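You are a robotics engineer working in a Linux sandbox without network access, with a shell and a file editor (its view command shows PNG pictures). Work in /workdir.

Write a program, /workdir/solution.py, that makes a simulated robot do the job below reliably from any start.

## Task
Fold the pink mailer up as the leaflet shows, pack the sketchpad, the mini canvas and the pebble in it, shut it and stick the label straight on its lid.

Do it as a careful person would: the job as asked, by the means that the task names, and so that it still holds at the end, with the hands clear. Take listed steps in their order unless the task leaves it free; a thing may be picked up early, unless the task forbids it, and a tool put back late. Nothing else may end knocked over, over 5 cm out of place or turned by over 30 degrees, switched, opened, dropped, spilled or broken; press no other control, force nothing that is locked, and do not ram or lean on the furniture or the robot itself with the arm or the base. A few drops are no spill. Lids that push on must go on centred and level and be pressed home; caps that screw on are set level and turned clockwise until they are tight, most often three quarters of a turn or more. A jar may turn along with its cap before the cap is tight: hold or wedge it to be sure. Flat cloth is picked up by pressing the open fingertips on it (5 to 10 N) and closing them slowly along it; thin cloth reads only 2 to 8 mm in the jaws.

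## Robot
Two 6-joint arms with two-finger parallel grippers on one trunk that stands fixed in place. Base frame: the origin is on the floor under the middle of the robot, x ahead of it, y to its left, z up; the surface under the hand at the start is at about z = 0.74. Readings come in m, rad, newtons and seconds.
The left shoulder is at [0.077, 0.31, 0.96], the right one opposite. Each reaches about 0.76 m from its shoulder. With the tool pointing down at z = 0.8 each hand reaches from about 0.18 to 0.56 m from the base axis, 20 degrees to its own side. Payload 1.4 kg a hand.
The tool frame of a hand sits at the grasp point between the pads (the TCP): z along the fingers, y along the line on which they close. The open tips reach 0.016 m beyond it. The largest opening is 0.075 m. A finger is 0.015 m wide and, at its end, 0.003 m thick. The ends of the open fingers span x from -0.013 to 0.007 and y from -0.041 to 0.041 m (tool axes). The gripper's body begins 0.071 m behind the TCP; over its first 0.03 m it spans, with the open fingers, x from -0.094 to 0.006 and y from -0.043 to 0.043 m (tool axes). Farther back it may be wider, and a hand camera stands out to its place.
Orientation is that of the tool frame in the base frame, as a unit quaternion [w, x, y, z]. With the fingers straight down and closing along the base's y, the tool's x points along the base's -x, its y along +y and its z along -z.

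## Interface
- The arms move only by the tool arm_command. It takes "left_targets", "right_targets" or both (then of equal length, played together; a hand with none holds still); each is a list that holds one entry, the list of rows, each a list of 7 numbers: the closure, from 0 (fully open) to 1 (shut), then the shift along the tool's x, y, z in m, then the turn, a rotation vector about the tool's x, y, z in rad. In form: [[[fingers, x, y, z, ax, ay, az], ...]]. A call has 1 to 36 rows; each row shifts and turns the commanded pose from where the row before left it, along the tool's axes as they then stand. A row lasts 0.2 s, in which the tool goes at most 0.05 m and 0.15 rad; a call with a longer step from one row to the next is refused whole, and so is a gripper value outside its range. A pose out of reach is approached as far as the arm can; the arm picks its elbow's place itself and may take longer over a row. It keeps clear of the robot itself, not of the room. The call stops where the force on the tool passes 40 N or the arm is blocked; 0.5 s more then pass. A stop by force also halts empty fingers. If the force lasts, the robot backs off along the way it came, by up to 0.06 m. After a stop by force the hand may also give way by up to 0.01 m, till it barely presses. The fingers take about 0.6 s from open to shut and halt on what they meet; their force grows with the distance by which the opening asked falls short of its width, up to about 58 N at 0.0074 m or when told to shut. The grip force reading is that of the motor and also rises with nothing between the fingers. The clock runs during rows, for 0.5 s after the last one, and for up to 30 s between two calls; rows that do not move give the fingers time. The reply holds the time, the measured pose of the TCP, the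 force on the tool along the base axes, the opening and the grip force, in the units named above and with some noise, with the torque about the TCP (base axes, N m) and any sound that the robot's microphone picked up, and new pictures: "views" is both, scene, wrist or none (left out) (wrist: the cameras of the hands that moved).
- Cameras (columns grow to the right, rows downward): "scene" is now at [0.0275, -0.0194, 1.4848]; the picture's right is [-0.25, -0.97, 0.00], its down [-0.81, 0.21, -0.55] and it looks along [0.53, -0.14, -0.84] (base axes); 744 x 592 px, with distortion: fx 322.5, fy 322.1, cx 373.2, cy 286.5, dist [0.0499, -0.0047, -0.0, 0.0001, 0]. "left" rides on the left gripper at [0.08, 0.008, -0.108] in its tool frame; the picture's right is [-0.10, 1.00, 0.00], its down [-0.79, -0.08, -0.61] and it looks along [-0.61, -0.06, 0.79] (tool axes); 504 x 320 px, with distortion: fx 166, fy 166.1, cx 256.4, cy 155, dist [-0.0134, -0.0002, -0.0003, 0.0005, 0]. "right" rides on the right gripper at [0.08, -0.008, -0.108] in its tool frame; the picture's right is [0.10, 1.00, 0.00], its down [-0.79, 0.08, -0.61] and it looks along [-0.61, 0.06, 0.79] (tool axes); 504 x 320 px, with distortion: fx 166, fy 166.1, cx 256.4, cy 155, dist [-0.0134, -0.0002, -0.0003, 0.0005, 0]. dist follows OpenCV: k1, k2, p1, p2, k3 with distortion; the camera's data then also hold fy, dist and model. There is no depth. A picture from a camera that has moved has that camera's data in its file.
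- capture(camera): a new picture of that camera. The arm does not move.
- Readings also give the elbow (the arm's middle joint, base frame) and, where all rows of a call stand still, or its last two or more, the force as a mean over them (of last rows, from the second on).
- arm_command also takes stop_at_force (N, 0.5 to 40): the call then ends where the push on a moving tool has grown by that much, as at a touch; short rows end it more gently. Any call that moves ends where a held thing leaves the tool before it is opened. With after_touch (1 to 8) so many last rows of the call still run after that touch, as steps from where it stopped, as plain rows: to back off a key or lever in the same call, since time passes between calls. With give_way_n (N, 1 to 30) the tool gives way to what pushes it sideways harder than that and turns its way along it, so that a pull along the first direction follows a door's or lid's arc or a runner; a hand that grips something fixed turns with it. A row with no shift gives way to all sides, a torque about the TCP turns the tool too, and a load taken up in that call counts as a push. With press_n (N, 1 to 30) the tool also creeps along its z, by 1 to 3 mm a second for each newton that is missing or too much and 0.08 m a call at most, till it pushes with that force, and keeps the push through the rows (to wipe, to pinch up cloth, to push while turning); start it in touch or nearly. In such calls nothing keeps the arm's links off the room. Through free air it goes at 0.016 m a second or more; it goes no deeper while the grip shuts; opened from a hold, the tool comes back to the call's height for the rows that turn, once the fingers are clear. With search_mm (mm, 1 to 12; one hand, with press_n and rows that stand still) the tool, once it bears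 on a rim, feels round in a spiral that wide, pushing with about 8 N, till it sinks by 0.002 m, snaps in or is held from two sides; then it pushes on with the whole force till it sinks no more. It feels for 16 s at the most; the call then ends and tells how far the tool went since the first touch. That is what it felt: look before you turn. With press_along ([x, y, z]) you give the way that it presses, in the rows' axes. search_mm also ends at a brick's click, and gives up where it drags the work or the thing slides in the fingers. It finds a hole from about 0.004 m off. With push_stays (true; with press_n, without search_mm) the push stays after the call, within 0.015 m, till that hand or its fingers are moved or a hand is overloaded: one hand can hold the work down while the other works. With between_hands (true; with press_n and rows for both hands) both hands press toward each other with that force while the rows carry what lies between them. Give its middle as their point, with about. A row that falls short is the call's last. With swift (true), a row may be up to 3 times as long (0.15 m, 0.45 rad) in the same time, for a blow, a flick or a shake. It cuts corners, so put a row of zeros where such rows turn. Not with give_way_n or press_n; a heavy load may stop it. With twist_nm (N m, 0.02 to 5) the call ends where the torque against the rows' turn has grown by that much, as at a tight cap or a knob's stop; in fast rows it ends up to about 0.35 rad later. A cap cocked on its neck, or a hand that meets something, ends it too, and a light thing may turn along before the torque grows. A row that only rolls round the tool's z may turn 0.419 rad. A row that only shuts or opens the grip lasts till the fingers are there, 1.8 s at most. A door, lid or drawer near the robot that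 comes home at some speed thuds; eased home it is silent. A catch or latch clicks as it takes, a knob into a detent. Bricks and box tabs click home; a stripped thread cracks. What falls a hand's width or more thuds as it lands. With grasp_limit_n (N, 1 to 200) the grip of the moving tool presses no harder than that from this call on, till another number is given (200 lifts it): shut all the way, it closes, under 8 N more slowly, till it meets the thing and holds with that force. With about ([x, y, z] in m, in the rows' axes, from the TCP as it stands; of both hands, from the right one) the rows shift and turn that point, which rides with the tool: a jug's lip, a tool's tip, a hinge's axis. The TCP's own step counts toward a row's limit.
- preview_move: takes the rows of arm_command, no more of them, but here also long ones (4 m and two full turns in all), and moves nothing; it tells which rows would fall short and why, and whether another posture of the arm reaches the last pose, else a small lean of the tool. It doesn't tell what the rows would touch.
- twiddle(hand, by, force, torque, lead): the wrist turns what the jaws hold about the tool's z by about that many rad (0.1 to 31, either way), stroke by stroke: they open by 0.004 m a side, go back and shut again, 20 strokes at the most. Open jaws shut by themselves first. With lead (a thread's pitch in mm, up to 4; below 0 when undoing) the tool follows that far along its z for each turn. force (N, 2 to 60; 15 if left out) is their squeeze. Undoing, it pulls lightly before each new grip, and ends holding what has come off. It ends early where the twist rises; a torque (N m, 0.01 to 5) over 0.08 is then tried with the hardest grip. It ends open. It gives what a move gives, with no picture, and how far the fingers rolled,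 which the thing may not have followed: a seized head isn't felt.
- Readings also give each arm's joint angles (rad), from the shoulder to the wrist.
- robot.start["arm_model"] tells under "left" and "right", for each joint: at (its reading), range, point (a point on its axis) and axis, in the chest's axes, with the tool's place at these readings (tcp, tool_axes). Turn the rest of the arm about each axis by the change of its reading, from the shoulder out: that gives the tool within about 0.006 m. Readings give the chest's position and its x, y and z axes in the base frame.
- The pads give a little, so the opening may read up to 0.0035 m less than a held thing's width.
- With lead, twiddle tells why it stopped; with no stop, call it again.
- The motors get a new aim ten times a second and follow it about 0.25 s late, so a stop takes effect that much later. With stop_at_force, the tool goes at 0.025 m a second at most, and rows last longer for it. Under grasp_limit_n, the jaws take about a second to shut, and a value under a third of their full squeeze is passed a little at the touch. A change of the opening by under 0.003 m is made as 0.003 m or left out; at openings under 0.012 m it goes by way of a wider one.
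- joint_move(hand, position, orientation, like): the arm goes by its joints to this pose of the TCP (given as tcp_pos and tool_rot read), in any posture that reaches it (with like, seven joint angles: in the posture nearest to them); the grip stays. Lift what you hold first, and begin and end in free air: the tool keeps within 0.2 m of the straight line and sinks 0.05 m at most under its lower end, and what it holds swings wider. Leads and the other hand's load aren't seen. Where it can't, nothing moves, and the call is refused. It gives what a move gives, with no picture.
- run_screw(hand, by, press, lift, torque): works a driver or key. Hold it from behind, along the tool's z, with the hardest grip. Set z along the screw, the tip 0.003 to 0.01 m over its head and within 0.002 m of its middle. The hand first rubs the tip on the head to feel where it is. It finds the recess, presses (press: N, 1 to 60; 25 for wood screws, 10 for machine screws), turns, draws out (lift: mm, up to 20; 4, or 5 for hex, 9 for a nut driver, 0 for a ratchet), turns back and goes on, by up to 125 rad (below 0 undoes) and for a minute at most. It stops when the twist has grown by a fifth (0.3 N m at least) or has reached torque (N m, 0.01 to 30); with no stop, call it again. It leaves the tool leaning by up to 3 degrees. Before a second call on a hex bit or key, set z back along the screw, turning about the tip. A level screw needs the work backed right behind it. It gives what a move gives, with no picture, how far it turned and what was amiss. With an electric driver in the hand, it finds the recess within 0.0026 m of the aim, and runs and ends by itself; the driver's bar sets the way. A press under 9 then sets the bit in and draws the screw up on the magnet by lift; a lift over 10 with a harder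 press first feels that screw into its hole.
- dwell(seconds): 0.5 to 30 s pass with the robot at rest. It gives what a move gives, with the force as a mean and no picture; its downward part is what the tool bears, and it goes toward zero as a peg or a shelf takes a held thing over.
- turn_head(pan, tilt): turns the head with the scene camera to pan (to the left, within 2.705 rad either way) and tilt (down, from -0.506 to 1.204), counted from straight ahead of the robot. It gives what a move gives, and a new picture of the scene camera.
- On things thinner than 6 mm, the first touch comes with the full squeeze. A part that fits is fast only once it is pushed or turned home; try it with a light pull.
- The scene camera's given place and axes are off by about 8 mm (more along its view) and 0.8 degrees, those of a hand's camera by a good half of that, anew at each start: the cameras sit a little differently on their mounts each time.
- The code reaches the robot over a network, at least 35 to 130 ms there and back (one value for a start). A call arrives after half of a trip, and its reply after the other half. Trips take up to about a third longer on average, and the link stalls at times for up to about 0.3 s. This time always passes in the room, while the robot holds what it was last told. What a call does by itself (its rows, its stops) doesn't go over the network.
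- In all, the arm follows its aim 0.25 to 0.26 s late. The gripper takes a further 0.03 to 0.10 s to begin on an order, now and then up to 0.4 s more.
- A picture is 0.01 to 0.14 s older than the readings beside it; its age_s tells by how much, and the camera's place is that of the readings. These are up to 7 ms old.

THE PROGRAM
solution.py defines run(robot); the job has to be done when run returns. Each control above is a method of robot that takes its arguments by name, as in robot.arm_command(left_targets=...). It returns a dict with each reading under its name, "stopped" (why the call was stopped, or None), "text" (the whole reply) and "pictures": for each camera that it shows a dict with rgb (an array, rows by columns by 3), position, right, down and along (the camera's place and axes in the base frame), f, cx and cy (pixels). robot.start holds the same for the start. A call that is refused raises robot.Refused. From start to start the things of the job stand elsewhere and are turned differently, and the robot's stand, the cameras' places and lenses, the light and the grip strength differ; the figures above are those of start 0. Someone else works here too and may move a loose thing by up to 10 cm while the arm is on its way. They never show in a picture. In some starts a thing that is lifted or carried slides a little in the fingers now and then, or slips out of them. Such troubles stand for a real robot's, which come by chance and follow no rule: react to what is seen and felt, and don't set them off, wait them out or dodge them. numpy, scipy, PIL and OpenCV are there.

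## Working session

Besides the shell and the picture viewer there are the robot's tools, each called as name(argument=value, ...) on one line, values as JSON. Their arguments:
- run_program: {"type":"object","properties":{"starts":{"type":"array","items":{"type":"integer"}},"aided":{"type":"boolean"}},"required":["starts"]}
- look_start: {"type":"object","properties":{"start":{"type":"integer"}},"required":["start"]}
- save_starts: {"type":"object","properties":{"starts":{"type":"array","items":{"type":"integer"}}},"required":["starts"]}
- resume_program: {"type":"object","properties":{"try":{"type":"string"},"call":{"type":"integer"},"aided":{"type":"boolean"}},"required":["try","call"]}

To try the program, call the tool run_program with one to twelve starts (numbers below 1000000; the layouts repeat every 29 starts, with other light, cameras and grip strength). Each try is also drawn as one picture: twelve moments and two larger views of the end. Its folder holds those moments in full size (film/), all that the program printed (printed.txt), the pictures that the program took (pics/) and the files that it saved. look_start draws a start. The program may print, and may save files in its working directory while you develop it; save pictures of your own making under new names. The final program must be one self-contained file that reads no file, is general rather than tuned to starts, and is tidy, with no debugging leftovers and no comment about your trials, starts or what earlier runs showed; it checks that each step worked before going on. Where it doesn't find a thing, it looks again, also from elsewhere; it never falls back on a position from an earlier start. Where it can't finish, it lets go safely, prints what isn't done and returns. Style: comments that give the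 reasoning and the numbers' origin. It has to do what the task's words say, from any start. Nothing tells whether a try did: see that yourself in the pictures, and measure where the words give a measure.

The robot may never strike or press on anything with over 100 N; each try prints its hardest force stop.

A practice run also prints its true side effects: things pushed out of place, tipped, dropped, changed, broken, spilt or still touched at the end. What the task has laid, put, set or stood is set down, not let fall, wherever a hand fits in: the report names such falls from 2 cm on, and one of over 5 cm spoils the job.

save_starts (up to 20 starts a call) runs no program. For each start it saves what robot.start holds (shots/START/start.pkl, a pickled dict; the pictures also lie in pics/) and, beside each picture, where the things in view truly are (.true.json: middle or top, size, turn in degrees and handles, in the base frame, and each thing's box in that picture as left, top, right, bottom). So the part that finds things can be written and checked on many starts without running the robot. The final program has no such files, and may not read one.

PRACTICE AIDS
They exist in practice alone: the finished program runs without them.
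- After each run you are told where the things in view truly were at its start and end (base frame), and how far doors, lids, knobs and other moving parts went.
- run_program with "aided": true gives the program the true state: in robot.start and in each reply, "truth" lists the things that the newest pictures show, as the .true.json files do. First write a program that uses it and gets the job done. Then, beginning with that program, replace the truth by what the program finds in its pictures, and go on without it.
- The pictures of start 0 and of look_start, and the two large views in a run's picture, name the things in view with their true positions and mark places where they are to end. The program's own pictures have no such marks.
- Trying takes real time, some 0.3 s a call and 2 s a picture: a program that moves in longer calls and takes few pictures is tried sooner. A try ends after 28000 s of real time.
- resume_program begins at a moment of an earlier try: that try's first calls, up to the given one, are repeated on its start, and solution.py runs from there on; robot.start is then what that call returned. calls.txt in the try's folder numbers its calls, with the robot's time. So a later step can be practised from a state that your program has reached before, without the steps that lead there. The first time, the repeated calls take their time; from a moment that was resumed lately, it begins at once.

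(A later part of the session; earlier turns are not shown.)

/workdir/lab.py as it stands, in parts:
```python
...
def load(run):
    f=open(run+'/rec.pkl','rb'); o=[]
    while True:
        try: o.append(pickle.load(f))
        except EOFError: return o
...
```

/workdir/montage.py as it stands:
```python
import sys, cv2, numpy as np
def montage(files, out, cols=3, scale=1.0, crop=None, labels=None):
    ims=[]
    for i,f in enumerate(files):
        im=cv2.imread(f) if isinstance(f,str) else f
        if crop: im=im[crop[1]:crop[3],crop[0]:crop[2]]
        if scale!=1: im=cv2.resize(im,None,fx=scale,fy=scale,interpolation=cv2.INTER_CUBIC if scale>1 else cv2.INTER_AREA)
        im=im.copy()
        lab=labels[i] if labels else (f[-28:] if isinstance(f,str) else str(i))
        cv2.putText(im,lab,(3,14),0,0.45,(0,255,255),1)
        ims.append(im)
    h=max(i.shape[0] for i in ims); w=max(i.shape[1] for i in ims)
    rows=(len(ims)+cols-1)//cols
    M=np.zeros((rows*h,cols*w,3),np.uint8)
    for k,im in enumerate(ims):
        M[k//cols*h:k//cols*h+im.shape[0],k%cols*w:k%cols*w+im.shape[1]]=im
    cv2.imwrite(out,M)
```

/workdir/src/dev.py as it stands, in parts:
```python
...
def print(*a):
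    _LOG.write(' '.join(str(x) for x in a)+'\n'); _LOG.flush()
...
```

```bash
cd /workdir; cat src/shut.py exp.py; cat lg.sh d.sh; cat dry.py
```

```text
def on_lid(lid, along, depth=0):
    """(Y, Z) of the point so far along the lid from its hinge and so deep on its inner side."""
    return np.array([.059 - along * sin(lid) - depth * cos(lid), .064 + along * cos(lid) - depth * sin(lid)])

def on_wing(s, lid, wing, along, r, off):
    return np.r_[s * (.082 + r * cos(wing) + off * sin(wing)), on_lid(lid, along, r * sin(wing) - off * cos(wing))]

def on_tuck(lid, tuck, r, off=0):
    return on_lid(lid, .1151 + r * cos(tuck) + off * sin(tuck), r * sin(tuck) - off * cos(tuck))

def glance(G, A, s, lean):
    """Looks at the box from beside its lid."""
    G.jump(A, way(G.box.frame, [s * .17, .04, .15], FRONT, (s * lean, 0)))
    look(G, A, .006, loose={'lid': 3, 'tuck': 6, ('wing', -s): 6})

def sweep(first, last):
    """The wing's angles on its way, each with the lid's yield and the force that it takes there."""
    fresh = first < 15
    return [dict(wing=a, lid=fresh * np.interp(a, (0, 24, 50, 90), (2, 12, 7, 0)), speed=.07,
                 force=np.interp(a, (0, 24, 50, 100), (2, 5.5, 4, 3.5) if fresh else (1, 2, 3, 3.5)))
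            for a in np.linspace(first, last, 2 + round((last - first) / 14))]

def fold_wing(G, A, s, lean, pitch=0):
    box = G.box
    def W(wing, off=.005, r=.042, force=0, up=0, lid=0, **k):
        return way(box.frame, on_wing(s, box.angle['lid'] + lid, wing, .048 + up, r, off), FRONT,
                   (s * lean, np.interp(wing, (50, 105), (pitch, -18))), gap=0,
                   push=force * np.array([-s * sin(wing), -cos(wing), 0]), **k)
    glance(G, A, s, lean)
    w0 = box.angle['wing', s]
    G.move(A, W(w0, .025, .085, up=.03), W(w0, .022, speed=.1), *[W(**k) for k in sweep(w0, 126)], W(126, force=5, wait=1))
    G.say('wing', A.side)
    G.move(A, W(95), W(60, .008), W(50, .03, up=.03), W(40, .05, .06, up=.06))
    box.angle['wing', s] = 62
    look(G, A, .004, loose={'lid': 3, ('wing', s): 10}, guesses=[{('wing', s): a} for a in (62, 35, 0)])

def fold_tuck(G, A, s, slant, last):
    box = G.box
    def W(lid, tuck, gap=0, back=0, **k):
        F = box.frame @ pose(rot([np.radians(lid + tuck), 0, 0]), [s * .056, *on_tuck(lid, tuck, .02)])
        return Way(F @ pose(axes([-s * cos(slant), 0, -sin(slant)], x=[0, 0, -1])), TIP + [0, 0, back], gap, **k)
    glance(G, A, s, 45)
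    lid = box.angle['lid']
    G.jump(A, W(lid, 0, back=.11))
    G.move(A, W(lid, 0, .05, .09, wait=1), squeeze=200)
    G.move(A, W(lid, 0, .045, .04, wait=1))
    G.move(A, trimmed(G, A, W(lid, 0, .045, speed=.1)))
    G.clasp(A, 0)
    G.move(A, *[W(lid - 6 * u, last * u, turn=.55) for u in np.linspace(0, 1, 7)[1:]])
    G.say('tuck', A.side)
    rest = rest_after(last)
    G.move(A, W(lid, (rest + last) / 2), W(lid, rest), W(lid, rest, .03), W(lid, rest, .03, .1))
    G.say('tuck rest', A.side)
    box.angle['tuck'] = rest

def at_pinch(box, s, lean, twist, lid, X, depth, gap, along, push=(0, 0, 0), **k):
    """The waypoint with the front finger's pad so deep on the lid's inner side and the other finger behind the lid."""
    F = box.frame @ pose(rot([0, 0, math.radians(s * twist)]), [s * X, *on_lid(lid, along, depth)])
    w = way(F, [0, 0, 0], (-s, 0, 0), (s * lean, 0), FRONT, gap, **k)
    w.push = box.frame[:3, :3] @ np.asarray(push, float)
    return w

def pinch_wing(G, A, s, lean, twist, tight=.014):
    box = G.box
    def W(wing, off=.005, r=.04, force=0, lid=0, up=0, **k):
        return at_pinch(box, s, lean, twist, box.angle['lid'] + lid, .082 + r * cos(wing) + off * sin(wing), r * sin(wing) - off * cos(wing), .062,
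                        np.interp(wing, (40, 100), (.054, .064)) + up, force * np.array([-s * sin(wing), -cos(wing), 0]), **k)
    w0 = box.angle['wing', s]
    G.jump(A, W(w0, .015, .085, up=.05))
    G.move(A, W(w0, .015, .085, up=.045, wait=1), squeeze=200)
    look(G, A, .006, loose={'lid': 3, 'tuck': 6, ('wing', -s): 6, ('wing', s): 6})
    w0, lid = box.angle['wing', s], box.angle['lid']
    V = lambda X, depth, gap, along=.064, **k: at_pinch(box, s, lean, twist, lid, X, depth, gap, along, **k)
    G.move(A, W(w0, .022, .07, up=.02), W(w0, .022, speed=.1), *[W(**k) for k in sweep(w0, 108)], V(.066, .042, .046, push=(-3 * s, 0, 0), wait=1),
           V(.048, .037, .038, push=(-6 * s, 0, 0), speed=.06, wait=1))
    G.say('narrow', A.side)
    G.move(A, V(.042, tight - .0015, tight, speed=.05, wait=2))
    G.say('pinched', A.side)
    G.move(A, V(.05, .036, .046, speed=.08), V(.062, .064, OPEN, speed=.1), V(.1, .064, OPEN, .08), V(.14, .064, OPEN, .11, wait=1))
    G.say('rest', A.side)
    box.angle['wing', s] = 92

def pinch_tuck(G, A, X, cam, lean):
    box = G.box
    def V(depth, gap, along, lid=0, **k):
        return way(box.frame, [X, *on_lid(box.angle['lid'] + lid, along, depth)], (cam, 0, 0), (lean, 0), FRONT, gap, **k)
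    def W(tuck, off=.003, r=.04, force=0, gap=OPEN, **k):
        return V(r * sin(tuck) - off * cos(tuck), gap, .1151 + r * cos(tuck) + off * sin(tuck), push=force * np.array([0, -cos(tuck), -sin(tuck)]), **k)
    G.jump(A, W(45, .04))
    G.move(A, W(45, .035, wait=1), squeeze=200)
    G.move(A, W(45, .012, speed=.1), *[W(a, force=f, lid=l, speed=.07) for a, f, l in ((55, 1, 0), (80, 3, 3), (100, 5, 0), (120, 7, 0))],
           W(135, force=8, speed=.06, wait=1))
    G.say('down', A.side)
    G.move(A, W(135, force=7, gap=.04, wait=1))
    G.say('narrow', A.side)
    G.move(A, V(.015, .018, .075, push=DOWNWARD(5), speed=.06), V(.002, .004, .07, grip=0, push=DOWNWARD(2), wait=3))
    G.say('pinched', A.side)
    G.move(A, V(.03, .04, .085, speed=.08), V(.045, .06, .115, speed=.08), V(.045, .06, .16, wait=1))
    G.say('rest', A.side)
    box.angle['tuck'] = 94

def pack(G, A, name, turn, pitch, X, Y, off=0):
    place, width = G.items[name]
    def W(F, up, gap, **k):
        return way(F, [0, -off, .0035 + .005 * sin(pitch) + up], FRONT, (0, -pitch), gap=gap, **k)
    F = on_table(*place[:2], place[2] + turn) @ pose(p=[0, 0, .006])
    slot = lambda: G.box.frame @ pose(p=[X, Y, CARD])
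    G.jump(A, W(F, .1, OPEN))
    G.move(A, W(F, .03, width + .02), W(F, .022, width + .02, speed=.08, wait=1), squeeze=200)
    G.move(A, trimmed(G, A, W(F, 0, width + .02, speed=.04)))
    G.clasp(A, 0, 15)
    G.move(A, W(F, .03, 0, speed=.1), W(F, .14, 0))
    if not G.rehearsing and not G.robot.fake and A.opening < .04: return print("missed")
    G.jump(A, W(slot(), .11, 0))
    G.move(A, W(slot(), .09, 0, wait=1))
    look(G, A, .008, loose={'lid': 5})
    G.move(A, W(slot(), .075, 0, wait=1))
    G.move(A, trimmed(G, A, W(slot(), .026, 0, speed=.08)), W(slot(), 0, 0, speed=.04, push=DOWNWARD(2)))
    G.clasp(A, width + .007)
    G.move(A, W(slot(), .03, width + .007, speed=.08), W(slot(), .11, width + .007))
    G.say('packed', A.side)
    if not G.rehearsing: print(name, f3(apply(inv(G.robot.mailer()), G.robot.tr[name]['centre'])), G.robot.tr[name]['yaw'] - G.box.place[2])

def shut_lid(G, A, X, cam, lean):
    """One fingertip on the lid's back and the other on the tuck flap, which it bends till it passes inside the front wall."""
    box = G.box
    def W(lid, tuck, off=0, up=0, force=0, **k):
        pitch = np.interp(lid, (0, 20, 66), (4, 0, -28))
        q = on_tuck(lid, tuck, .042, .002) + [0, up]
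        gap = (.042 * sin(tuck) - .002 * cos(tuck) + .002 + off) / cos(lid + pitch)
        return pair(box.frame, np.r_[X, q + polar(gap, -pitch)], np.r_[X, q], (cam, 0, 0), (lean, 0, 0), .5, push=force * np.array([0, np.interp(lid, (0, 25, 60), (.2, -.1, .6)), -1]), **k)
    def V(lid, along, pitch, gap=OPEN, off=0, **k):
        p = on_lid(lid, along, -.002 - off)
        return pair(box.frame, np.r_[X, p], np.r_[X, p - polar(gap, -pitch)], (cam, 0, 0), (lean, 0, 0), **k)
    lid, tuck = box.angle['lid'], box.angle['tuck']
    G.jump(A, W(lid, tuck, .015, .045))
    G.move(A, W(lid, tuck, .015, .04, wait=1), squeeze=200)
    look(G, A, .006, loose={'lid': 3, 'tuck': 6, ('wing', -1): 4, ('wing', 1): 4})
    lid, tuck = box.angle['lid'], box.angle['tuck']
    G.move(A, W(lid, tuck, .015, .012), W(lid, 118, .015, force=2, speed=.06, wait=1), W(lid + 3, 122, force=3, speed=.06),
           *[W(a, 122, force=3.5, speed=.07) for a in (14, 27)])
    G.say('27', A.side)
    G.move(A, *[W(a, 122, force=2.5, speed=.07) for a in (40, 52)])
    G.say('52', A.side)
    G.move(A, W(66, 122, force=2.5, speed=.06))
    G.say('65', A.side)
    G.move(A, V(68, .072, -14, .068, push=DOWNWARD(3), speed=.05), V(78, .072, -10, push=DOWNWARD(4), speed=.05))
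    G.say('78', A.side)
    G.move(A, V(90, .072, -8, push=DOWNWARD(5), speed=.04), V(90, .072, -8, push=DOWNWARD(12), wait=2))
    G.say('shut', A.side)
    G.move(A, V(90, .072, -8, off=.003, speed=.05), V(90, .072, -8, off=.03, speed=.05), V(90, .072, -8, off=.09))
    G.say('left', A.side)
    box.angle.update({'lid': 90, 'tuck': 90, ('wing', -1): 90, ('wing', 1): 90})
@guarded
def run(robot):
    G=begin(robot); L,R=G.arms; G.quiet=True
    G.first(pinch_tuck,[(R,.01,1,a) for a in (15,25,35)])
    withdraw(G,L,.035,.1); park(G,L); G.mark('tuck2')
    G.first(shut_lid,[(R,.0,c,l) for c in (1,-1) for l in (15,25,35)])
    park(G,R); G.robot.dwell(seconds=3); G.say('end')
#!/bin/bash
# lg.sh [N]: the newest run's log without the per-move lines; lg.sh A B: per-move lines of calls A..B
cd /workdir; r=${R:-$(ls -d runs/*|tail -1)}
if [ $# = 2 ]; then awk -v a=$1 -v b=$2 '/^ \./{n=substr($1,2)+0} n>=a&&n<=b' $r/log.txt | cut -c1-${W:-130}
else grep -v '^ \.' $r/log.txt | cut -c1-${W:-150} | tail -n ${1:-200}; fi
#!/bin/bash
cd /workdir; for s in "$@"; do echo "dry $s"; python3 dry.py $s 2>&1 | grep -E "FAIL|tight|BODY|ARMS|Error|Unreach|line" | cut -c1-150| head -${N:-6}; grep LOW log.txt | cut -c1-120 | head -3; done
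"""Kinematics-only stand-in for the robot: checks reach of a program offline."""
import sys, pickle, json, numpy as np
exec(open('src/kin.py').read())
def truth(i):
    t={}
    for c in ['scene','left','right']:
        for x in json.load(open(f'shots/{i}/pics/000_{c}.true.json'))['things']: t[x['name']]=x
    import os
    if os.environ.get('MAILER'):
        x,y,a=map(float,os.environ['MAILER'].split(',')); t['pink mailer']['centre'][:2]=[x,y]; t['pink mailer']['yaw']=a
    return list(t.values())
RAD=np.array([.05,.05,.06,.05,.04,.063,.044,.047,.047,.05,.022,.03,.006])
RADB=np.array([.063,.044,.047,.047,.009,-.002,.018,-.01])
def spheres(ch,q):
    T,p,a=ch.fk(q,True); sh,el,wr,yw=p[1],p[2],p[3],p[4]
    return np.array([sh+(el-sh)*u for u in (.3,.6)]+[el]+[el+(wr-el)*u for u in (.33,.66)]+[wr,apply(T,[-.044,0,-.166]),yw]+list(apply(T,[[-.044,0,-.125],[-.044,0,-.085],[.08,0,-.108],[-.022,0,-.04],[-.003,0,0]])))
def arm_gap(ch,q):
    A,B=spheres(ch['left'],q['left']),spheres(ch['right'],q['right'])
    return (np.linalg.norm(A[:,None]-B[None],axis=2)-RAD[:,None]-RAD[None]).min()
def body_gap(ch,q):
    P=spheres(ch,q)[5:]; P[:,1]=-abs(P[:,1]); lo=np.array([-1,-.461,.847]); hi=np.array([.201,.461,.86])
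    d1=np.linalg.norm(np.maximum(0,np.maximum(lo-P,P-hi)),axis=1)
    d2=np.hypot(np.maximum(0,np.hypot(P[:,0]-.06,P[:,1]+.3)-.086),np.maximum(0,np.maximum(.88-P[:,2],P[:,2]-.938)))
    return (np.minimum(np.minimum(d1,d2),np.hypot(P[:,0],P[:,1])-.08)-RADB).min()
class Fake:
    class Refused(Exception): pass
    def __init__(S,i,verbose=True):
        S.start=pickle.load(open(f'shots/{i}/start.pkl','rb')); S.start['truth']=truth(i); r=S.start
        chest = pose(np.array(r['chest axes']).T, r['chest position'])
        S.ch={s:Chain(r['arm_model'][s],chest) for s in ('left','right')}
        S.q={s:S.ch[s].at.copy() for s in S.ch}; S.T={s:S.ch[s].fk(S.q[s]) for s in S.ch}
        S.n=0; S.v=verbose; S.g={'left':0,'right':0}
    def reply(S,stopped=None):
        r=dict(S.start); r['stopped']=stopped; r['text']=''; r['t']=S.n
        for s in S.ch:
            x,y,z,w=Rot.from_matrix(S.T[s][:3,:3]).as_quat()
            r[s+'_tcp_pos']=S.T[s][:3,3].tolist(); r[s+'_tool_rot']=[w,x,y,z]
            r[s+'_joint angles']=np.insert(S.q[s],2,0).tolist()
        return r
    def arm_command(S,left_targets=None,right_targets=None,stop_at_force=None,**k):
        S.n+=1; stopped=None
        for s,rows in (('left',left_targets),('right',right_targets)):
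            if not rows: continue
            worst=0; margin=9; cb=ca=9
            for row in rows[0]:
                S.T[s]=S.T[s]@pose(rot(row[4:]),row[1:4])
                S.q[s],e=S.ch[s].ik(S.T[s],S.q[s]); worst=max(worst,e)
                m=np.minimum(S.q[s]-S.ch[s].lim[:,0],S.ch[s].lim[:,1]-S.q[s]); margin=min(margin,m.min())
                o=0.0375*(1-row[0])
                if stop_at_force and apply(S.T[s],[[0,o,.016],[0,-o,.016]])[:,2].min()<0.741: stopped='force'; break
                cb=min(cb,body_gap(S.ch[s],S.q[s])); ca=min(ca,arm_gap(S.ch,S.q))
            _,pts,_=S.ch[s].fk(S.q[s],True)
            if S.v: sys.stdout.write('%d %s tcp %s q %s wrist %s %s\n'%(S.n,s[0],np.round(S.T[s][:3,3],3),np.round(S.q[s],2),np.round(pts[3],2),'FAIL %.3f'%worst if worst>1e-3 else ('tight' if margin<.1 else '')+(' BODY %.3f'%cb if cb<.015 else '')+(' ARMS %.3f'%ca if ca<.015 else '')))
        return S.reply(stopped)
    def joint_move(S,hand,position,orientation,like=None):
        w,x,y,z=orientation; S.T[hand]=pose(Rot.from_quat([x,y,z,w]).as_matrix(),position); S.q[hand]=S.ch[hand].ik(S.T[hand],np.array(like)[Chain.USED])[0]; S.n+=1
        return S.reply()
    def capture(S,**k): return S.reply()
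    def dwell(S,**k): return S.reply()
    def turn_head(S,**k): return S.reply()
    def preview_move(S,**k): return S.reply()
if __name__=='__main__':
    g={}; exec(open('solution.py').read(),g); g['run'](Fake(int(sys.argv[1])))
```

```bash
cd /workdir; cat src/fold.py; cat src/exp_fold.py
```

```text
FRONT = (0, -1, 0)
DOWNWARD = lambda f: (0, 0, -f)

def choose_straddle(G, M, s, x, y):
    for pitch in (0, -5, 5, -10, 10, -15, -20, -25, -30):
        for A in (G.right, G.left) if s > 0 else (G.left, G.right):
            W = straddler(M, s, x, y, pitch)
            if A.reaches([W(0, 0, OPEN, .075), W(0, -5, OPEN), W(0, 30, .06), W(0, 62, .06)]):
                print('straddle', A.side, pitch)
                return A, W
    raise Unreachable('flap')

def straddler(M, s, x, y, pitch=0):
    """Waypoints for a hand astride the crease at (s*x, y): the inner fingertip u beyond it, leaning inwards by a."""
    def W(u, a, gap, z=0, press=0, share=1, **k):
        w = way(M, [s * (x + u), y, .003 + .003 * sin(max(a, 0)) + .008 * abs(sin(pitch)) * cos(a) + z], FRONT, (-s * a, pitch), (-s, 0, 0), gap, push=DOWNWARD(press), **k)
        shift = np.array([0, (share - 1) * w.at[1], 0])
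        w.tip, w.at = w.tip @ pose(p=shift), w.at + shift
        return w
    return W

def first_stroke(G, A, W, L, lean=58):
    b = -(OPEN - L) / 2 - .001
    G.move(A, W(b, -4, OPEN, .015), W(b, -4, OPEN, speed=.04), W(b, -4, OPEN, press=16, share=.01))
    G.move(A, W(-.004, -4, L + .004, grip=L - .001, press=18, share=.4, speed=.03, wait=2), squeeze=200)
    G.move(A, W(-.003, -3, L + .002, grip=0, press=20, wait=2), squeeze=10)
    o = A.opening
    G.move(A, W(-.003, 8, o, grip=0, press=20, turn=.25), W(-.003, lean, o - .004, grip=0, press=15, turn=.5))
    return unhand(G, A, W, lean)

def unhand(G, A, W, lean):
    held = A.opening
    G.move(A, W(-.004, lean - 5, OPEN, press=10), W(-.004, 15, OPEN, press=4), W(-.009, 0, OPEN, .008))
    return held

def ratchet(G, A, W, L, robot, lean=58):
    first_stroke(G, A, W, L, lean); print('stroke', robot.angles(A.side))
    for k in range(4):
        G.move(A, W(-.009, 0, OPEN, speed=.04), W(-.009, 0, OPEN, press=20),
               W(-.009, 0, .056 if k == 0 else .008, grip=0, press=20, speed=.03, wait=3), squeeze=9)
        o = A.opening
        if o < .02:
            return True
        G.move(A, W(-.008, 0, o, grip=0, press=20), W(-.006, lean, o - .006, grip=0, press=16, turn=.55))
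        unhand(G, A, W, lean)
    return False

def overbend(G, A, W, a, robot):
    G.move(A, W(-.003, 0, .003, grip=0, press=12), W(-.003, a, .003, grip=0, press=16, turn=.5, wait=1), squeeze=200)
    G.move(A, W(-.003, a / 2, .012, press=8), W(-.004, -5, .014, press=3), W(-.012, -5, .05, .006), W(-.012, -5, .05, .075))

PITCHES = (0, -8, 8, -16, 16, -24, 24, -32, -40)

def withdraw(G, A, gap, back):
    """Takes the push off, opens the jaws to gap and draws the hand back along its fingers."""
    tcp = A.aim.tcp
    W = lambda d, grip: Way(tcp @ pose(p=TIP - [0, 0, d]), TIP, grip)
    G.move(A, W(0, A.aim.grip), W(0, gap), W(back, gap))

def hold_base(G, A, x, lean, press=16):
    W = lambda z, gap=0, **k: way(G.box.frame, [x, 0, .004 + z], FRONT, lean, gap=gap, **k)
    G.jump(A, W(.15))
    G.move(A, W(.015), W(0, speed=.04), W(0, push=DOWNWARD(press)))
    return lambda: G.move(A, W(.005), W(.15))

def hook_flap(G, A, M, s, pitch, top=108):
    def W(u, z, lean, **k):
        return way(M, [s * (.0931 + u), 0, z + .008 * abs(sin(pitch))], FRONT, (s * lean, pitch), (s, 0, 0), .035, **k)
    G.jump(A, W(.15, .06, 40))
    path = [W(.15, .015, 40), W(.145, .008, 40, speed=.05), W(.11, .008, 40, speed=.06)]
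    for a in np.linspace(12, top, 9):
        u, z = polar(.108, a)
        path.append(W(u, z + .0015, 40 - a / 8, push=2 * np.array([-s * sin(a), 0, cos(a)]), speed=.1))
    G.move(A, *path)
    G.say('hook', A.side)
    G.move(A, W(.02, .115, 25, speed=.1), W(.06, .13, 30))

def on_wall(t, w, y, z):
    """(Y, Z) of an ear's point, y from its wall and z up it, with that wall (t: -1 front, 1 back) raised by w."""
    return t * (.059 + z * cos(w) - y * sin(w)), .0015 + z * sin(w) + y * cos(w)

WALL = {-1: 'front', 1: 'back'}

def ear(t, s):
    return WALL[t] + ' ear', s

def rest_after(bend):
    return max(0, .68 * (bend - 23))

def on_ear(box, s, t, w, pitch, up=0, gap=0, **k):
    """The waypoint for a grip on an ear, whose wall stands at w; open jaws come in a little farther out, where the ear rests."""
    Y, Z = on_wall(t, w, .036, .036)
    X = .0905 + (.004 if gap else 0)
    return way(box.frame, [s * X, Y + up * sin(pitch), Z + up * cos(pitch)], FRONT, (0, pitch), gap=gap, **k)

def raise_wall(G, A, s, t, first, last, top=98, keep=False):
    box = G.box
    W = lambda *a, **k: on_ear(box, s, t, *a, **k)
    w = box.angle[WALL[t]]
    G.jump(A, W(w, -5, .09, .045))
    G.move(A, W(w, -5, .06, .045, wait=1), squeeze=200)
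    look(G, A, loose={WALL[t]: 4, ear(t, s): 6})
    w = box.angle[WALL[t]]
    G.move(A, W(w, first / 2, .035, .045))
    for k in range(3):
        bend = min(top, w + abs(last - first))
        V = lambda a, w=w, **k: W(a, first - t * (a - w), **k)
        w0, w = w, rest_after(bend - 4) - 7 * (t > 0)
        G.move(A, V(w0, gap=.025, speed=.08), V(w0, wait=1),
               *[V(a, push=DOWNWARD(6), turn=.5) for a in np.linspace(w0, bend, 5)[1:]])
        G.say('stroke', A.side)
        done = bend > top - 6 or k == 2
        if done and keep:
            box.angle.update({WALL[t]: 91, ear(t, -1): 88, ear(t, 1): 88})
            return lambda: G.move(A, V(bend - 4), V(bend - 4, gap=.025), V(bend - 4, gap=.03, up=.05), W(90, -25, .1, .03))
        G.move(A, *[V(a, push=DOWNWARD(3)) for a in np.linspace(bend, w + 2, 3)[1:]], V(w), V(w, gap=.025))
        if done:
            break
    G.move(A, V(w, gap=.045, up=.03), W(w, -5, .06, .045, wait=1))
    box.angle[WALL[t]] = w
    look(G, A, loose={WALL[t]: 8, ear(t, s): 6}, guesses=[{WALL[t]: w} for w in (45, 25, 5)])

def hold_ear(G, A, s, pitch):
    W = lambda w, *a, **k: on_ear(G.box, s, 1, w, pitch + 90 - w, *a, **k)
    G.jump(A, W(90, .12, .045))
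    G.move(A, W(90, .07, .045, wait=1), squeeze=200)
    look(G, A, loose={'front': 3, 'back': 3, ear(1, s): 5, ('outer', s): 4})
    G.move(A, W(90, .03, .03), W(90, 0, .025, speed=.08), W(90, wait=1), W(95, push=DOWNWARD(12)))
    return lambda: G.move(A, W(91), W(91, 0, .025), W(91, .09, .03))

def ear_top(box, s, t, w, y=.024):
    return np.r_[s * (.0905 + y * cos(box.angle[ear(t, s)]) * np.interp(w, (70, 92), (1, .4))), on_wall(t, w, y, .061)]

def landed(G, A, slack=.006):
    """Whether the hand rests on something, rather than having sunk by the push asked of it."""
    return G.rehearsing or G.robot.fake or apply(A.T, A.aim.at)[2] > A.aim.tip[2, 3] - slack

def capture(G, A, s, tilt):
    box = G.box
    W = lambda a, b, **k: pair(box.frame, a, b, (s, 0, 0), (s * tilt, 0, 0), **k)
    gap = np.linalg.norm(ear_top(box, s, 1, 92) - ear_top(box, s, -1, 92))
    def V(w, off=0, press=0, up=0, **k):
        radial, onward = np.r_[0, polar(1, 180 - w - 21)], np.r_[0, polar(1, 90 - w - 21)]
        p = ear_top(box, s, -1, w) + off * radial + [0, 0, up]
        return W(p, p + gap * np.r_[0, polar(1, 8)], push=onward * max(0, w - w0) * .08 - press * radial, **k)
    w0 = box.angle['front']
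    G.jump(A, V(w0, .012, up=.06))
    G.move(A, V(w0, .012, up=.025, wait=1), squeeze=200)
    look(G, A, loose={'front': 4, 'back': 3, ear(-1, s): 4, ear(1, s): 4})
    w0 = box.angle['front']
    G.move(A, V(w0, .012), V(w0, speed=.04), V(w0, press=4, speed=.03), V(w0 + 15, press=7, speed=.05))
    G.say('start', A.side)
    G.move(A, *[V(w, press=8, speed=.06) for w in np.linspace(w0 + 15, 92, 4)[1:]])
    G.say('one', A.side)
    if not landed(G, A):
        raise Unreachable('missed')
    a, b = ear_top(box, s, -1, 92), ear_top(box, s, 1, 92)
    G.move(A, W(a, b, share=.2, push=(0, 2, -14), turn=.3), W(a, b, share=.5, push=DOWNWARD(20), grip=gap - .005))
    G.say('both', A.side)
    box.angle.update({'front': 90, 'back': 90, ear(-1, s): 86, ear(1, s): 86, ear(-1, -s): 86, ear(1, -s): 86})

def on_flap(outer, top, inner, r):
    """(distance inwards from the side crease, height) of the inner wall's outer face, r from its crease."""
    d = lambda a: np.array([-cos(a), sin(a)])
    total = outer + top + inner
    return [0, .0015] + .0632 * d(outer) + .0068 * d(outer + top) + r * d(total) + .0015 * d(total - 90)

def at_side(box, s, Y, pitch):
    """Waypoints at a side wall: the fingertips at p and q (distance inwards from the wall, height), pushing at an angle below the level."""
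    def W(p, q, force=0, slope=90, **k):
        a, b = ([s * (.0931 - d), Y, Z] for d, Z in (p, q))
        return pair(box.frame, a, b, FRONT, (0, pitch, 0), push=force * np.array([-s * cos(slope), 0, -sin(slope)]), **k)
    return W

def on_outer(outer, r=.0632, off=0):
    """The same for a point r up the outer wall and off it outwards."""
    return [0, .0015] + r * np.array([-cos(outer), sin(outer)]) - off * np.array([sin(outer), cos(outer)])

def roll_side(G, A, s, Y, pitch):
    box = G.box
    W = at_side(box, s, Y, pitch)
    trail = lambda p, gap, lean, *a, **k: W(p, p - polar(gap, lean), *a, **k)
    under = lambda outer, r=.052, *a, **k: trail(on_outer(outer, r, .005), .001, np.interp(outer, (30, 100), (48, 25)), *a, grip=0, **k)
    o = box.angle['outer', s]
    G.jump(A, trail(np.array([-.1, .1]), .001, 45))
    G.move(A, trail(np.array([-.095, .06]), .04, 45, wait=1), squeeze=200)
    look(G, A, loose={'front': 4, 'back': 4, ('outer', s): 6, ('top', s): 4, ('inner', s): 4})
    o = box.angle['outer', s]
    G.move(A, trail(np.array([-.085, .012]), .001, 48), trail(np.array([-.075, .006]), .001, 48, speed=.04), trail(np.array([-.05, .006]), .001, 48, speed=.06),
           *[under(a, .05, 3, a - 90, speed=.08) for a in (25, 45, 65, 85, 102)])
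    G.say('raised', A.side)
    G.move(A, under(70), under(45, .055), trail(np.array([-.06, .05]), .001, 42), trail(np.array([-.045, .072]), .04, 42, wait=1))
    G.say('rest', A.side)
    q = lambda q, gap, lean, *a, **k: W(q + polar(gap, lean), q, *a, **k)
    G.move(A, q(on_outer(50, .056, .006), .04, 42, 2, 20, speed=.08), q(on_outer(70, .052, .002), .04, 40, 4, 10, speed=.08))
    G.say('seventy', A.side)
    G.move(A, q(on_outer(90, .05, .0015), .036, 35, 5, 20, speed=.08))
    G.say('up', A.side)
    G.move(A, q(on_outer(90, .044, .002), .036, 14, 4, 60, speed=.08), q(on_outer(90, .03, .002), .036, 0, 3, 90, speed=.08))
    G.say('over', A.side)
    G.move(A, q(on_outer(90, .016, .002), .036, 0, speed=.08), W([.0083, .016], [-.0015, .016], share=.8, grip=0, wait=3))
    G.say('shut', A.side)
    T = lambda Z, *a, **k: W([.007, Z], [.005, Z], *a, share=.5, grip=0, **k)
    G.move(A, W([.016, .016], [-.004, .016], share=.5, wait=1))
    G.move(A, W([.016, .082], [-.004, .082], share=.5), T(.082, wait=1), T(.069, speed=.03), T(.068, 20, wait=2), T(.069), T(.085))
    G.say('home', A.side)
    G.box.angle.update({(n, s): 90 for n in ('outer', 'top', 'inner', 'front ear', 'back ear')})

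def hold_side(G, A, s, Y, pitch, to=None):
    W = lambda Z, gap, *a, **k: at_side(G.box, s, Y, pitch)([.0034 + gap / 2, Z], [.0034 - gap / 2, Z], *a, share=.5, **k)
    G.jump(A, W(.13, .01))
    G.move(A, W(.11, .045, wait=1), squeeze=200)
    look(G, A, .008, loose={'lid': 3, 'tuck': 5, ('wing', s): 5})
    G.move(A, W(.08, .035), W(.04, .035, speed=.1), W(.04, .0098, grip=0, wait=1), squeeze=200)
    if to is not None:
        carry(G, A, to)
    press(G, A, 8)
    return lambda: G.move(A, W(.04, .0098, grip=0), W(.04, .035), W(.14, .035))

def press(G, A, force):
    G.move(A, Way(A.aim.tip, A.aim.at, A.aim.grip, DOWNWARD(force)))

def carry(G, A, to):
    """Slides the mailer, which the hand holds, to a new place."""
    grip, before = inv(G.box.frame) @ A.aim.tip, inv(A.T) @ G.box.frame
    press(G, A, 0)
    G.move(A, Way(on_table(*to) @ grip, A.aim.at, A.aim.grip, speed=.1, turn=.4))
    G.box.place = np.array(to, float)
    if not G.rehearsing:
        M = inv(G.box.frame) @ A.T @ before
        G.box.place += [*(G.box.frame[:2, :2] @ M[:2, 3]), math.degrees(math.atan2(M[1, 0], M[0, 0]))]
        G.doubt[30:, 30:] += np.diag([.004, .004, 2]) ** 2

def drag(G, A, s, t, pitch, to):
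    box = G.box
    Y, Z = on_wall(t, 0, .045, .025)
    W = lambda F, up=0, gap=0, **k: way(F, [s * .095, Y, Z + up], FRONT, (0, pitch), gap=gap, back=.008, **k)
    G.jump(A, W(box.frame, .08))
    G.move(A, W(box.frame, .06, .05, wait=1))
    look(G, A, .01)
    M, goal = box.frame, on_table(*to)
    G.move(A, W(M, .03, .04), W(M, 0, .04, speed=.08), W(M, wait=1), W(goal, speed=.08, turn=.3), W(goal, 0, .04), W(goal, .06, .04, wait=1), squeeze=200)
    box.place[:] = to
    look(G, A, .008)

def crease_top(G, A, s, Y, pitch, lean=36, deep=.001, force=30):
    box = G.box
    W = at_side(box, s, Y, pitch)
    def V(outer, total, gap, out=0, *a, **k):
        middle = on_outer(outer) + out * np.array([-cos(total), sin(total)])
        return W(middle + polar(gap / 2, 90 - total), middle - polar(gap / 2, 90 - total), *a, share=.5, **k)
    o = box.angle['outer', s]
    G.jump(A, V(o, o + 14, .045, .12))
    G.move(A, V(o, o + 12, .045, .085, wait=1), squeeze=200)
    look(G, A, loose={'front': 4, 'back': 4, ('outer', s): 4, ('inner', s): 4})
    o = box.angle['outer', s]
    G.move(A, V(o, o + 10, .045, .04), V(o, o + 8, .036, .012, speed=.08, wait=1))
    G.move(A, trimmed(G, A, V(o, o + 6, .036, -deep, speed=.04)))
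    G.clasp(A, 0, force)
    G.say('deep', A.side)
    G.move(A, *[V(o + u * (12 - o), o + 6 + u * (84 + lean - o), .003, -deep * (1 - u), 5 * u, grip=0, turn=.5) for u in (.25, .5, .75, 1)])
    G.say('bend', A.side)
    G.move(A, *[V(a, 110, .003, 0, 4, 90 - a / 2, grip=0, speed=.08) for a in (25, 40, 55)])
    G.say('raise', A.side)
    G.move(A, V(40, 103, .003, grip=0), V(24, 92, .003, grip=0, turn=.5), V(24, 92, .035), V(24, 92, .035, .09), squeeze=200)
    look(G, A, loose={('outer', s): 8, ('inner', s): 6, ('top', s): 6}, guesses=[{('outer', s): 22, ('top', s): 58, ('inner', s): 12}])
    G.say('rest', A.side)

def trimmed(G, A, w):
    """The waypoint, moved against the error with which the hand has reached its last one."""
    if not G.rehearsing:
        w.tip[:3, 3] -= apply(A.T, A.aim.at) - A.aim.tip[:3, 3]
    return w
def hinge(M,p,out):
    u=unit(M[:3,:3]@out); n=M[:3,2]
    return pose(np.column_stack([u,np.cross(n,u),n]),apply(M,p))
def straddle(H,flip,x2,a,o,z=.003):
    """inner fingertip at x2 (outwards of the crease), hand leaning inwards by a"""
    a=math.radians(a)
    Rl=axes([math.sin(a),0,-math.cos(a)], x=[0,-flip,0])
    return H@pose(Rl,np.array([x2,0,z])-Rl@[-.003,flip*o/2,0.016])
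def gap(o): return 1-o/.075
def ratchet(G,A,H,flip,L,robot,lean=55,P=20):
    T=lambda *a: straddle(H,flip,*a)
    f2=lambda o:[-.003,flip*o/2,.016]
    dn=[0,0,-P]; b=-(.075-L)/2-.001; lift=lambda a:.003+.003*math.sin(math.radians(a))
    G.move(A,T(b,-4,.075,.02),grip=0); G.move(A,T(b,-4,.075),speed=.04)
    G.move(A,T(b,-4,.075),push=[0,0,-16],at=f2(0))
    th=0
    for k in range(5):
        o=L*math.cos(th)-b
        if k<2:
            G.move(A,T(b,-3 if k==0 else 0,o),grip=gap(o-.007),squeeze=8,push=dn,at=f2(o),wait=3,speed=.05)
        else:
            G.move(A,T(b,0,.006),grip=gap(.002),ramp=True,squeeze=9,push=dn,at=f2(0),wait=2,speed=.025)
        o=A.opening
        if o<.016: break
        if k>=2: G.move(A,T(b,0,o),push=dn,at=f2(o))
        G.move(A,[T(b,a,o,lift(a)) for a in (8,20,35,lean)],grip=gap(o-.009),push=[0,0,-P*.8],at=f2(o),turn=.5)
        if k==0: print('lift',robot.angles(A.side))
        G.move(A,[T(b,lean,.075,lift(lean))]+[T(b,a,.075,lift(a)) for a in (35,15,0)],grip=0,push=dn,at=f2(.075),turn=.6)
        th=.68*(th+math.radians(lean-20))
    print('grip',robot.angles(A.side))
    return T,f2
def overbend(G,A,T,f2,a,robot,dwell=0):
    G.move(A,[T(-.002,0,.003),T(-.002,a/2,.003,.004),T(-.002,a,.003,.005)],grip=1,squeeze=200,push=[0,0,-16],at=f2(0),turn=.5,wait=1)
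    print('over',robot.angles(A.side),f3(G.reply[A.side+'_moment'],100))
    if dwell: print(f3(robot.dwell(seconds=dwell)[A.side+'_moment'],100))
    G.move(A,[T(-.002,a/2,.010,.004),T(-.003,-5,.012,.004)],grip=gap(.012),push=[0,0,-5],at=f2(0),turn=.6)
    G.move(A,[T(-.01,-5,.05,.008),T(-.01,-5,.05,.08)],grip=gap(.05)); print('REST',robot.angles(A.side))
```

```bash
cd /workdir; ls runs | tail -8; R=$(ls -d runs/058*) ./lg.sh; R=$(ls -d runs/058*) ./lg.sh 341 400; cat exp_051.py
```

```text
051_start7
052_start7
053_start7
054_start7
055_start7
056_start7
057_start7
058_start7
pinch_tuck ['right', 0.01, 1, 25]
down L=7 LLW=88 RLW=91 TF=88 m=[389 -105 741]/-104.0/0
narrow L=-4 LLW=88 RLW=91 TF=146 m=[390 -105 741]/-104.0/0
pinched L=4 LLW=88 RLW=91 TF=172 m=[390 -105 741]/-104.0/0
rest L=-1 LLW=88 RLW=91 TF=91 m=[390 -105 741]/-104.0/0
MARK tuck2 341
shut_lid ['right', 0.0, 1, 15]
look15 r  90/16 dm[-3 6 1] d[-0 0 1][0 0 -0][2 -1 0] q[7 0 0 -6 -11 -17] lid=-1(-1) tuck=91(91) Lw=90(88) Rw=90(91)
27 L=10 LLW=88 RLW=91 TF=136 m=[375 -103 742]/-104.0/0
52 L=12 LLW=88 RLW=91 TF=131 m=[345 -97 742]/-104.0/1
65 L=14 LLW=88 RLW=91 TF=127 m=[341 -97 741]/-104.0/0
78 L=9 LLW=88 RLW=91 TF=102 m=[340 -96 742]/-103.0/0
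shut L=42 LLW=88 RLW=91 TF=108 m=[345 -98 766]/-103.0/25
left L=16 LLW=88 RLW=91 TF=93 m=[330 -95 741]/-103.0/0
end L=15 RLW=91 TF=92 m=[396 -232 741]/-115.0/0
MARK end 359
real 98
@guarded
def run(robot):
    G=begin(robot); L,R=G.arms; G.quiet=True
    if G.robot.fake: G.box.place[:]=(.432,-.136,-91)
    look(G,None,.005)
    for A,s in ((L,-1),(R,1)):
        for cam,lean in (((0,-1,0),(s*30,-10)),((s,0,0),(s*10,-30)),((-s,-1,0),(s*30,-30))):
            w=way(G.box.frame,[s*.12,-.05,.15],cam,lean)
            if G.feasible(lambda G:G.jump(A,w)): G.jump(A,w); look(G,A,.0005)
        park(G,A)
    G.first(hold_side,[(L,-1,-.02,p,(.385,-.11,-130)) for p in (-25,-32,-40)])(); park(G,L)
    def item(n,w):
        G.robot.angles('scene'); t=G.robot.tr; G.items={n:((*t[n]['centre'][:2],t[n]['yaw']),w)}; return n
    n=item('sketchpad',.052); G.first(pack,[(L,n,a,30,-.034,.006) for a in (0,180)])
    n=item('mini canvas',.05); G.first(pack,[(L,n,a,35,.033,.028,.008) for a in (0,90,180,270)])
    n=item('pebble',.052); G.first(pack,[(L,n,a,17,.033,-.023) for a in range(150,360,30)])
    if not G.robot.fake and G.robot.tr[n]['centre'][1]>0: park(G,L); n=item('pebble',.052); G.first(pack,[(L,n,a,17,.033,-.023) for a in range(180,500,30)])
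    park(G,L); G.mark('packed')
    let=G.first(hold_side,[(L,-1,-.02,p,(.39,-.14,-118)) for p in (-25,-32,-40)])
    G.first(fold_wing,[(R,1,a) for a in (45,30,50)])
    park(G,R); let(); park(G,L); G.mark('wing1')
    let=G.first(hold_side,[(R,1,-.025,p,(.44,-.18,-80)) for p in (-35,-32)])
    G.first(fold_tuck,[(L,-1,sl,a) for a in (122,115,108) for sl in (0,10)])
    park(G,L); carry(G,R,(.41,-.14,-75)); press(G,R,8)
    G.first(fold_wing,[(L,-1,a) for a in (50,45)])
    park(G,L); carry(G,R,(.40,-.08,-92)); let(); park(G,R); G.mark('wings')
    G.first(lower_lid,[(a,) for a in (38,45,30,22)])
    park(G,L); park(G,R); G.mark('lowered')
    let=G.first(brace,[(R,1,a) for a in (25,40)])
    G.first(push_tuck,[(L,-.025,-1,-a) for a in (20,35)])
    park(G,L); let(); park(G,R); G.say('end')
```

```bash
cd /workdir; W=170 R=runs/058_start7 ./lg.sh 0 30; ls runs/058_start7/pics; cat last.py
```

```text
pinch_tuck ['right', 0.01, 1, 25]
 .1 r [2 89 239] e [-2 -1 3] [0 0 -0] F [0 -2 -1] g75.0/0  
 .2 r [2 47 230] e [-1 -2 -2] [-1 -0 -0] F [-1 1 -0] g75.0/0  
 .3 r [8 10 177] e [3 -13 24] [-2 1 -1] F [3 -8 16] g75.0/0  
down L=7 LLW=88 RLW=91 TF=88 m=[389 -105 741]/-104.0/0
 .5 r [6 45 154] e [1 24 2] [5 -0 -1] F [0 -0 3] g39.9/0  
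narrow L=-4 LLW=88 RLW=91 TF=146 m=[390 -105 741]/-104.0/0
 .7 r [6 51 143] e [1 0 9] [0 0 -1] F [2 -2 7] g6.8/56  
pinched L=4 LLW=88 RLW=91 TF=172 m=[390 -105 741]/-104.0/0
 .9 r [4 7 224] e [-1 0 1] [-0 0 -0] F [1 -0 -0] g59.7/0  
rest L=-1 LLW=88 RLW=91 TF=91 m=[390 -105 741]/-104.0/0
 .11 l [-93 -91 121] e [-1 -1 -1] [-0 -0 0] F [1 2 -0] g34.8/0  
 .12 l [-487 -216 186] e [0 -2 -4] [-1 -0 -0] F [0 1 -0] g34.8/0  
MARK tuck2 341
shut_lid ['right', 0.0, 1, 15]
 .13 r [-4 39 223] e [2 -0 2] [0 0 -0] F [2 -1 -0] g59.7/0  
 .14 r [-5 40 217] e [1 0 1] [0 0 0] F [0 1 0] g59.7/0  
look15 r  90/16 dm[-3 6 1] d[-0 0 1][0 0 -0][2 -1 0] q[7 0 0 -6 -11 -17] lid=-1(-1) tuck=91(91) Lw=90(88) Rw=90(91)
 .16 r [-8 20 132] e [-0 5 -1] [1 0 0] F [-0 2 3] g42.4/2  
27 L=10 LLW=88 RLW=91 TF=136 m=[375 -103 742]/-104.0/0
 .18 r [-7 30 101] e [1 5 0] [1 -0 -1] F [-1 2 1] g44.5/4  
52 L=12 LLW=88 RLW=91 TF=131 m=[345 -97 742]/-104.0/1
 .20 r [-8 42 96] e [1 17 15] [5 -0 -2] F [0 -2 10] g49.8/6  
65 L=14 LLW=88 RLW=91 TF=127 m=[341 -97 741]/-104.0/0
 .22 r [-5 53 103] e [2 18 22] [5 -0 -2] F [4 -3 14] g75.0/0  
78 L=9 LLW=88 RLW=91 TF=102 m=[340 -96 742]/-103.0/0
 .24 r [-6 65 92] e [2 37 26] [9 -0 -2] F [1 4 19] g75.0/0  
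shut L=42 LLW=88 RLW=91 TF=108 m=[345 -98 766]/-103.0/25
 .26 r [-9 44 158] e [-0 1 2] [0 0 0] F [0 1 -1] g75.0/0  
left L=16 LLW=88 RLW=91 TF=93 m=[330 -95 741]/-103.0/0
 .28 r [210 -8 186] e [-1 -0 -4] [-1 0 1] F [-0 2 0] g75.0/0  
end L=15 RLW=91 TF=92 m=[396 -232 741]/-115.0/0
MARK end 359
real 98
391_right.json
391_right.png
393_right.json
393_right.png
395_right.json
395_right.png
397_right.json
397_right.png
402_right.json
402_right.png
404_right.json
404_right.png
406_right.json
406_right.png
408_right.json
408_right.png
410_right.json
410_right.png
412_right.json
412_right.png
415_right.json
415_right.png
418_scene.json
418_scene.png
"""last.py N [cols] [scale] [filter]: montage of the newest run's last N pictures"""
import sys,glob,os
from montage import montage
a=sys.argv[1:]+[None]*4; r=os.environ.get('R') or sorted(glob.glob('runs/*'))[-1]
f=[x for x in sorted(glob.glob(r+'/pics/*.png')) if (a[3] or '') in x]
montage(f[-int(a[0]):],'m1.png',int(a[1] or 2),float(a[2] or 1))
```

```bash
cd /workdir; python3 -c "
from montage import montage
r='runs/058_start7/pics/'
montage([r+f for f in ('391_right.png','393_right.png','395_right.png','397_right.png')],'m1.png',2,1.3)"
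```

```text
(no output)
```

View /workdir/m1.png

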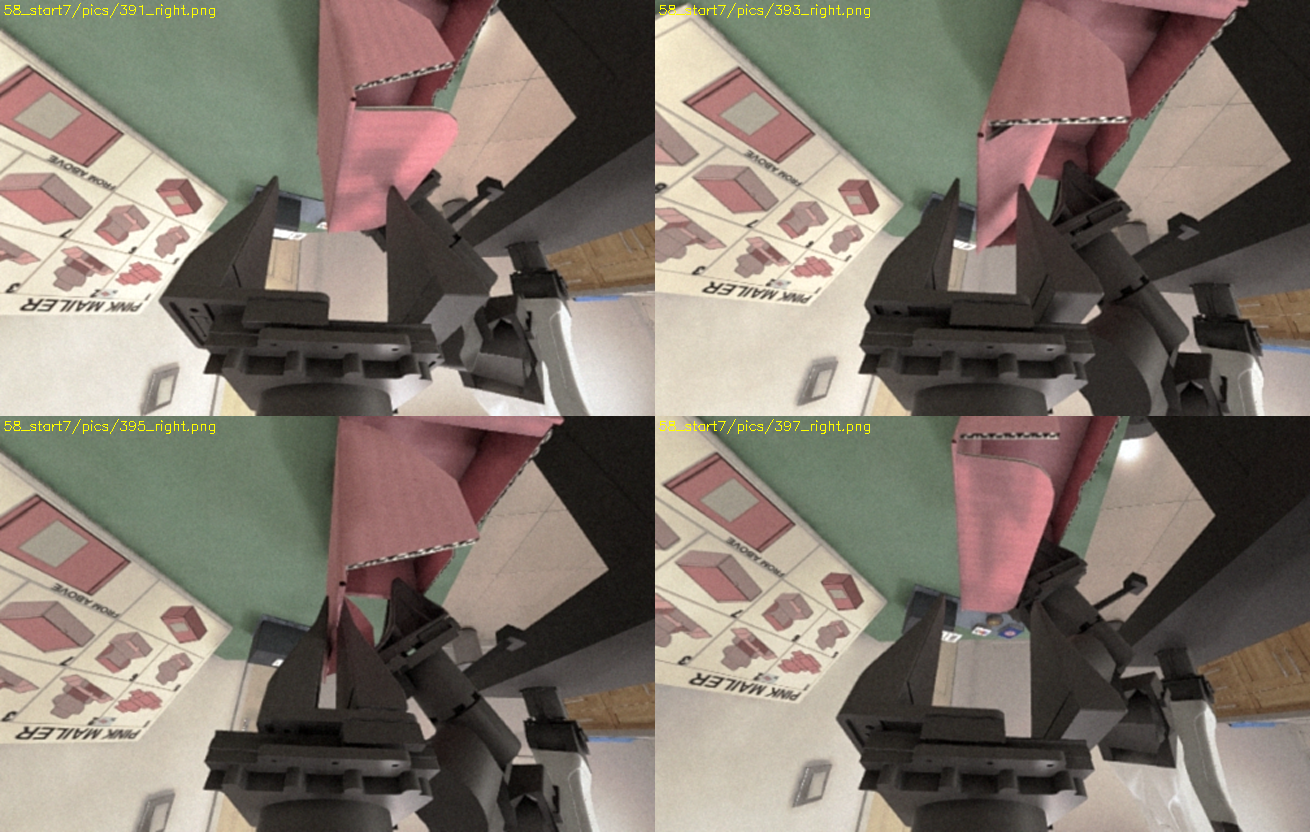

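```bash
cd /workdir; python3 - <<'P'
import pickle
f=open('runs/058_start7/rec.pkl','rb')
for i in range(10):
    n,k,d=pickle.load(f)
    print(i,n,d.get('left_force'),d.get('left_moment'),d.get('left_tcp_pos'),d.get('right_force'))
P
```

```text
0 start [-1.2, 1.0, 9.3] [-0.03, -0.14, 0.03] [0.3696, -0.0201, 0.7975] [0.1, 0.3, -1.0]
1 joint_move [-1.9, 0.1, 6.5] [-0.13, -0.38, -0.01] [0.3697, -0.0201, 0.7975] [-1.7, 0.4, -1.0]
2 arm_command [-0.8, 0.8, 7.9] [-0.04, -0.15, -0.02] [0.3696, -0.0202, 0.7975] [1.0, 0.7, -0.4]
3 arm_command [-0.4, -0.5, 9.1] [0.39, 0.39, 0.16] [0.3699, -0.0202, 0.7974] [-8.3, -1.1, 16.4]
4 capture None None None None
5 arm_command [-1.6, 1.5, 8.1] [-0.09, -0.07, -0.02] [0.3698, -0.0203, 0.7975] [-0.2, 0.0, 3.5]
6 capture None None None None
7 arm_command [-0.9, 1.5, 8.7] [-0.03, -0.14, -0.01] [0.3699, -0.0203, 0.7975] [-2.3, -1.2, 7.3]
8 capture None None None None
9 arm_command [-1.7, 1.0, 7.8] [-0.05, -0.21, -0.01] [0.3699, -0.0203, 0.7975] [-0.3, -1.0, -0.5]
```

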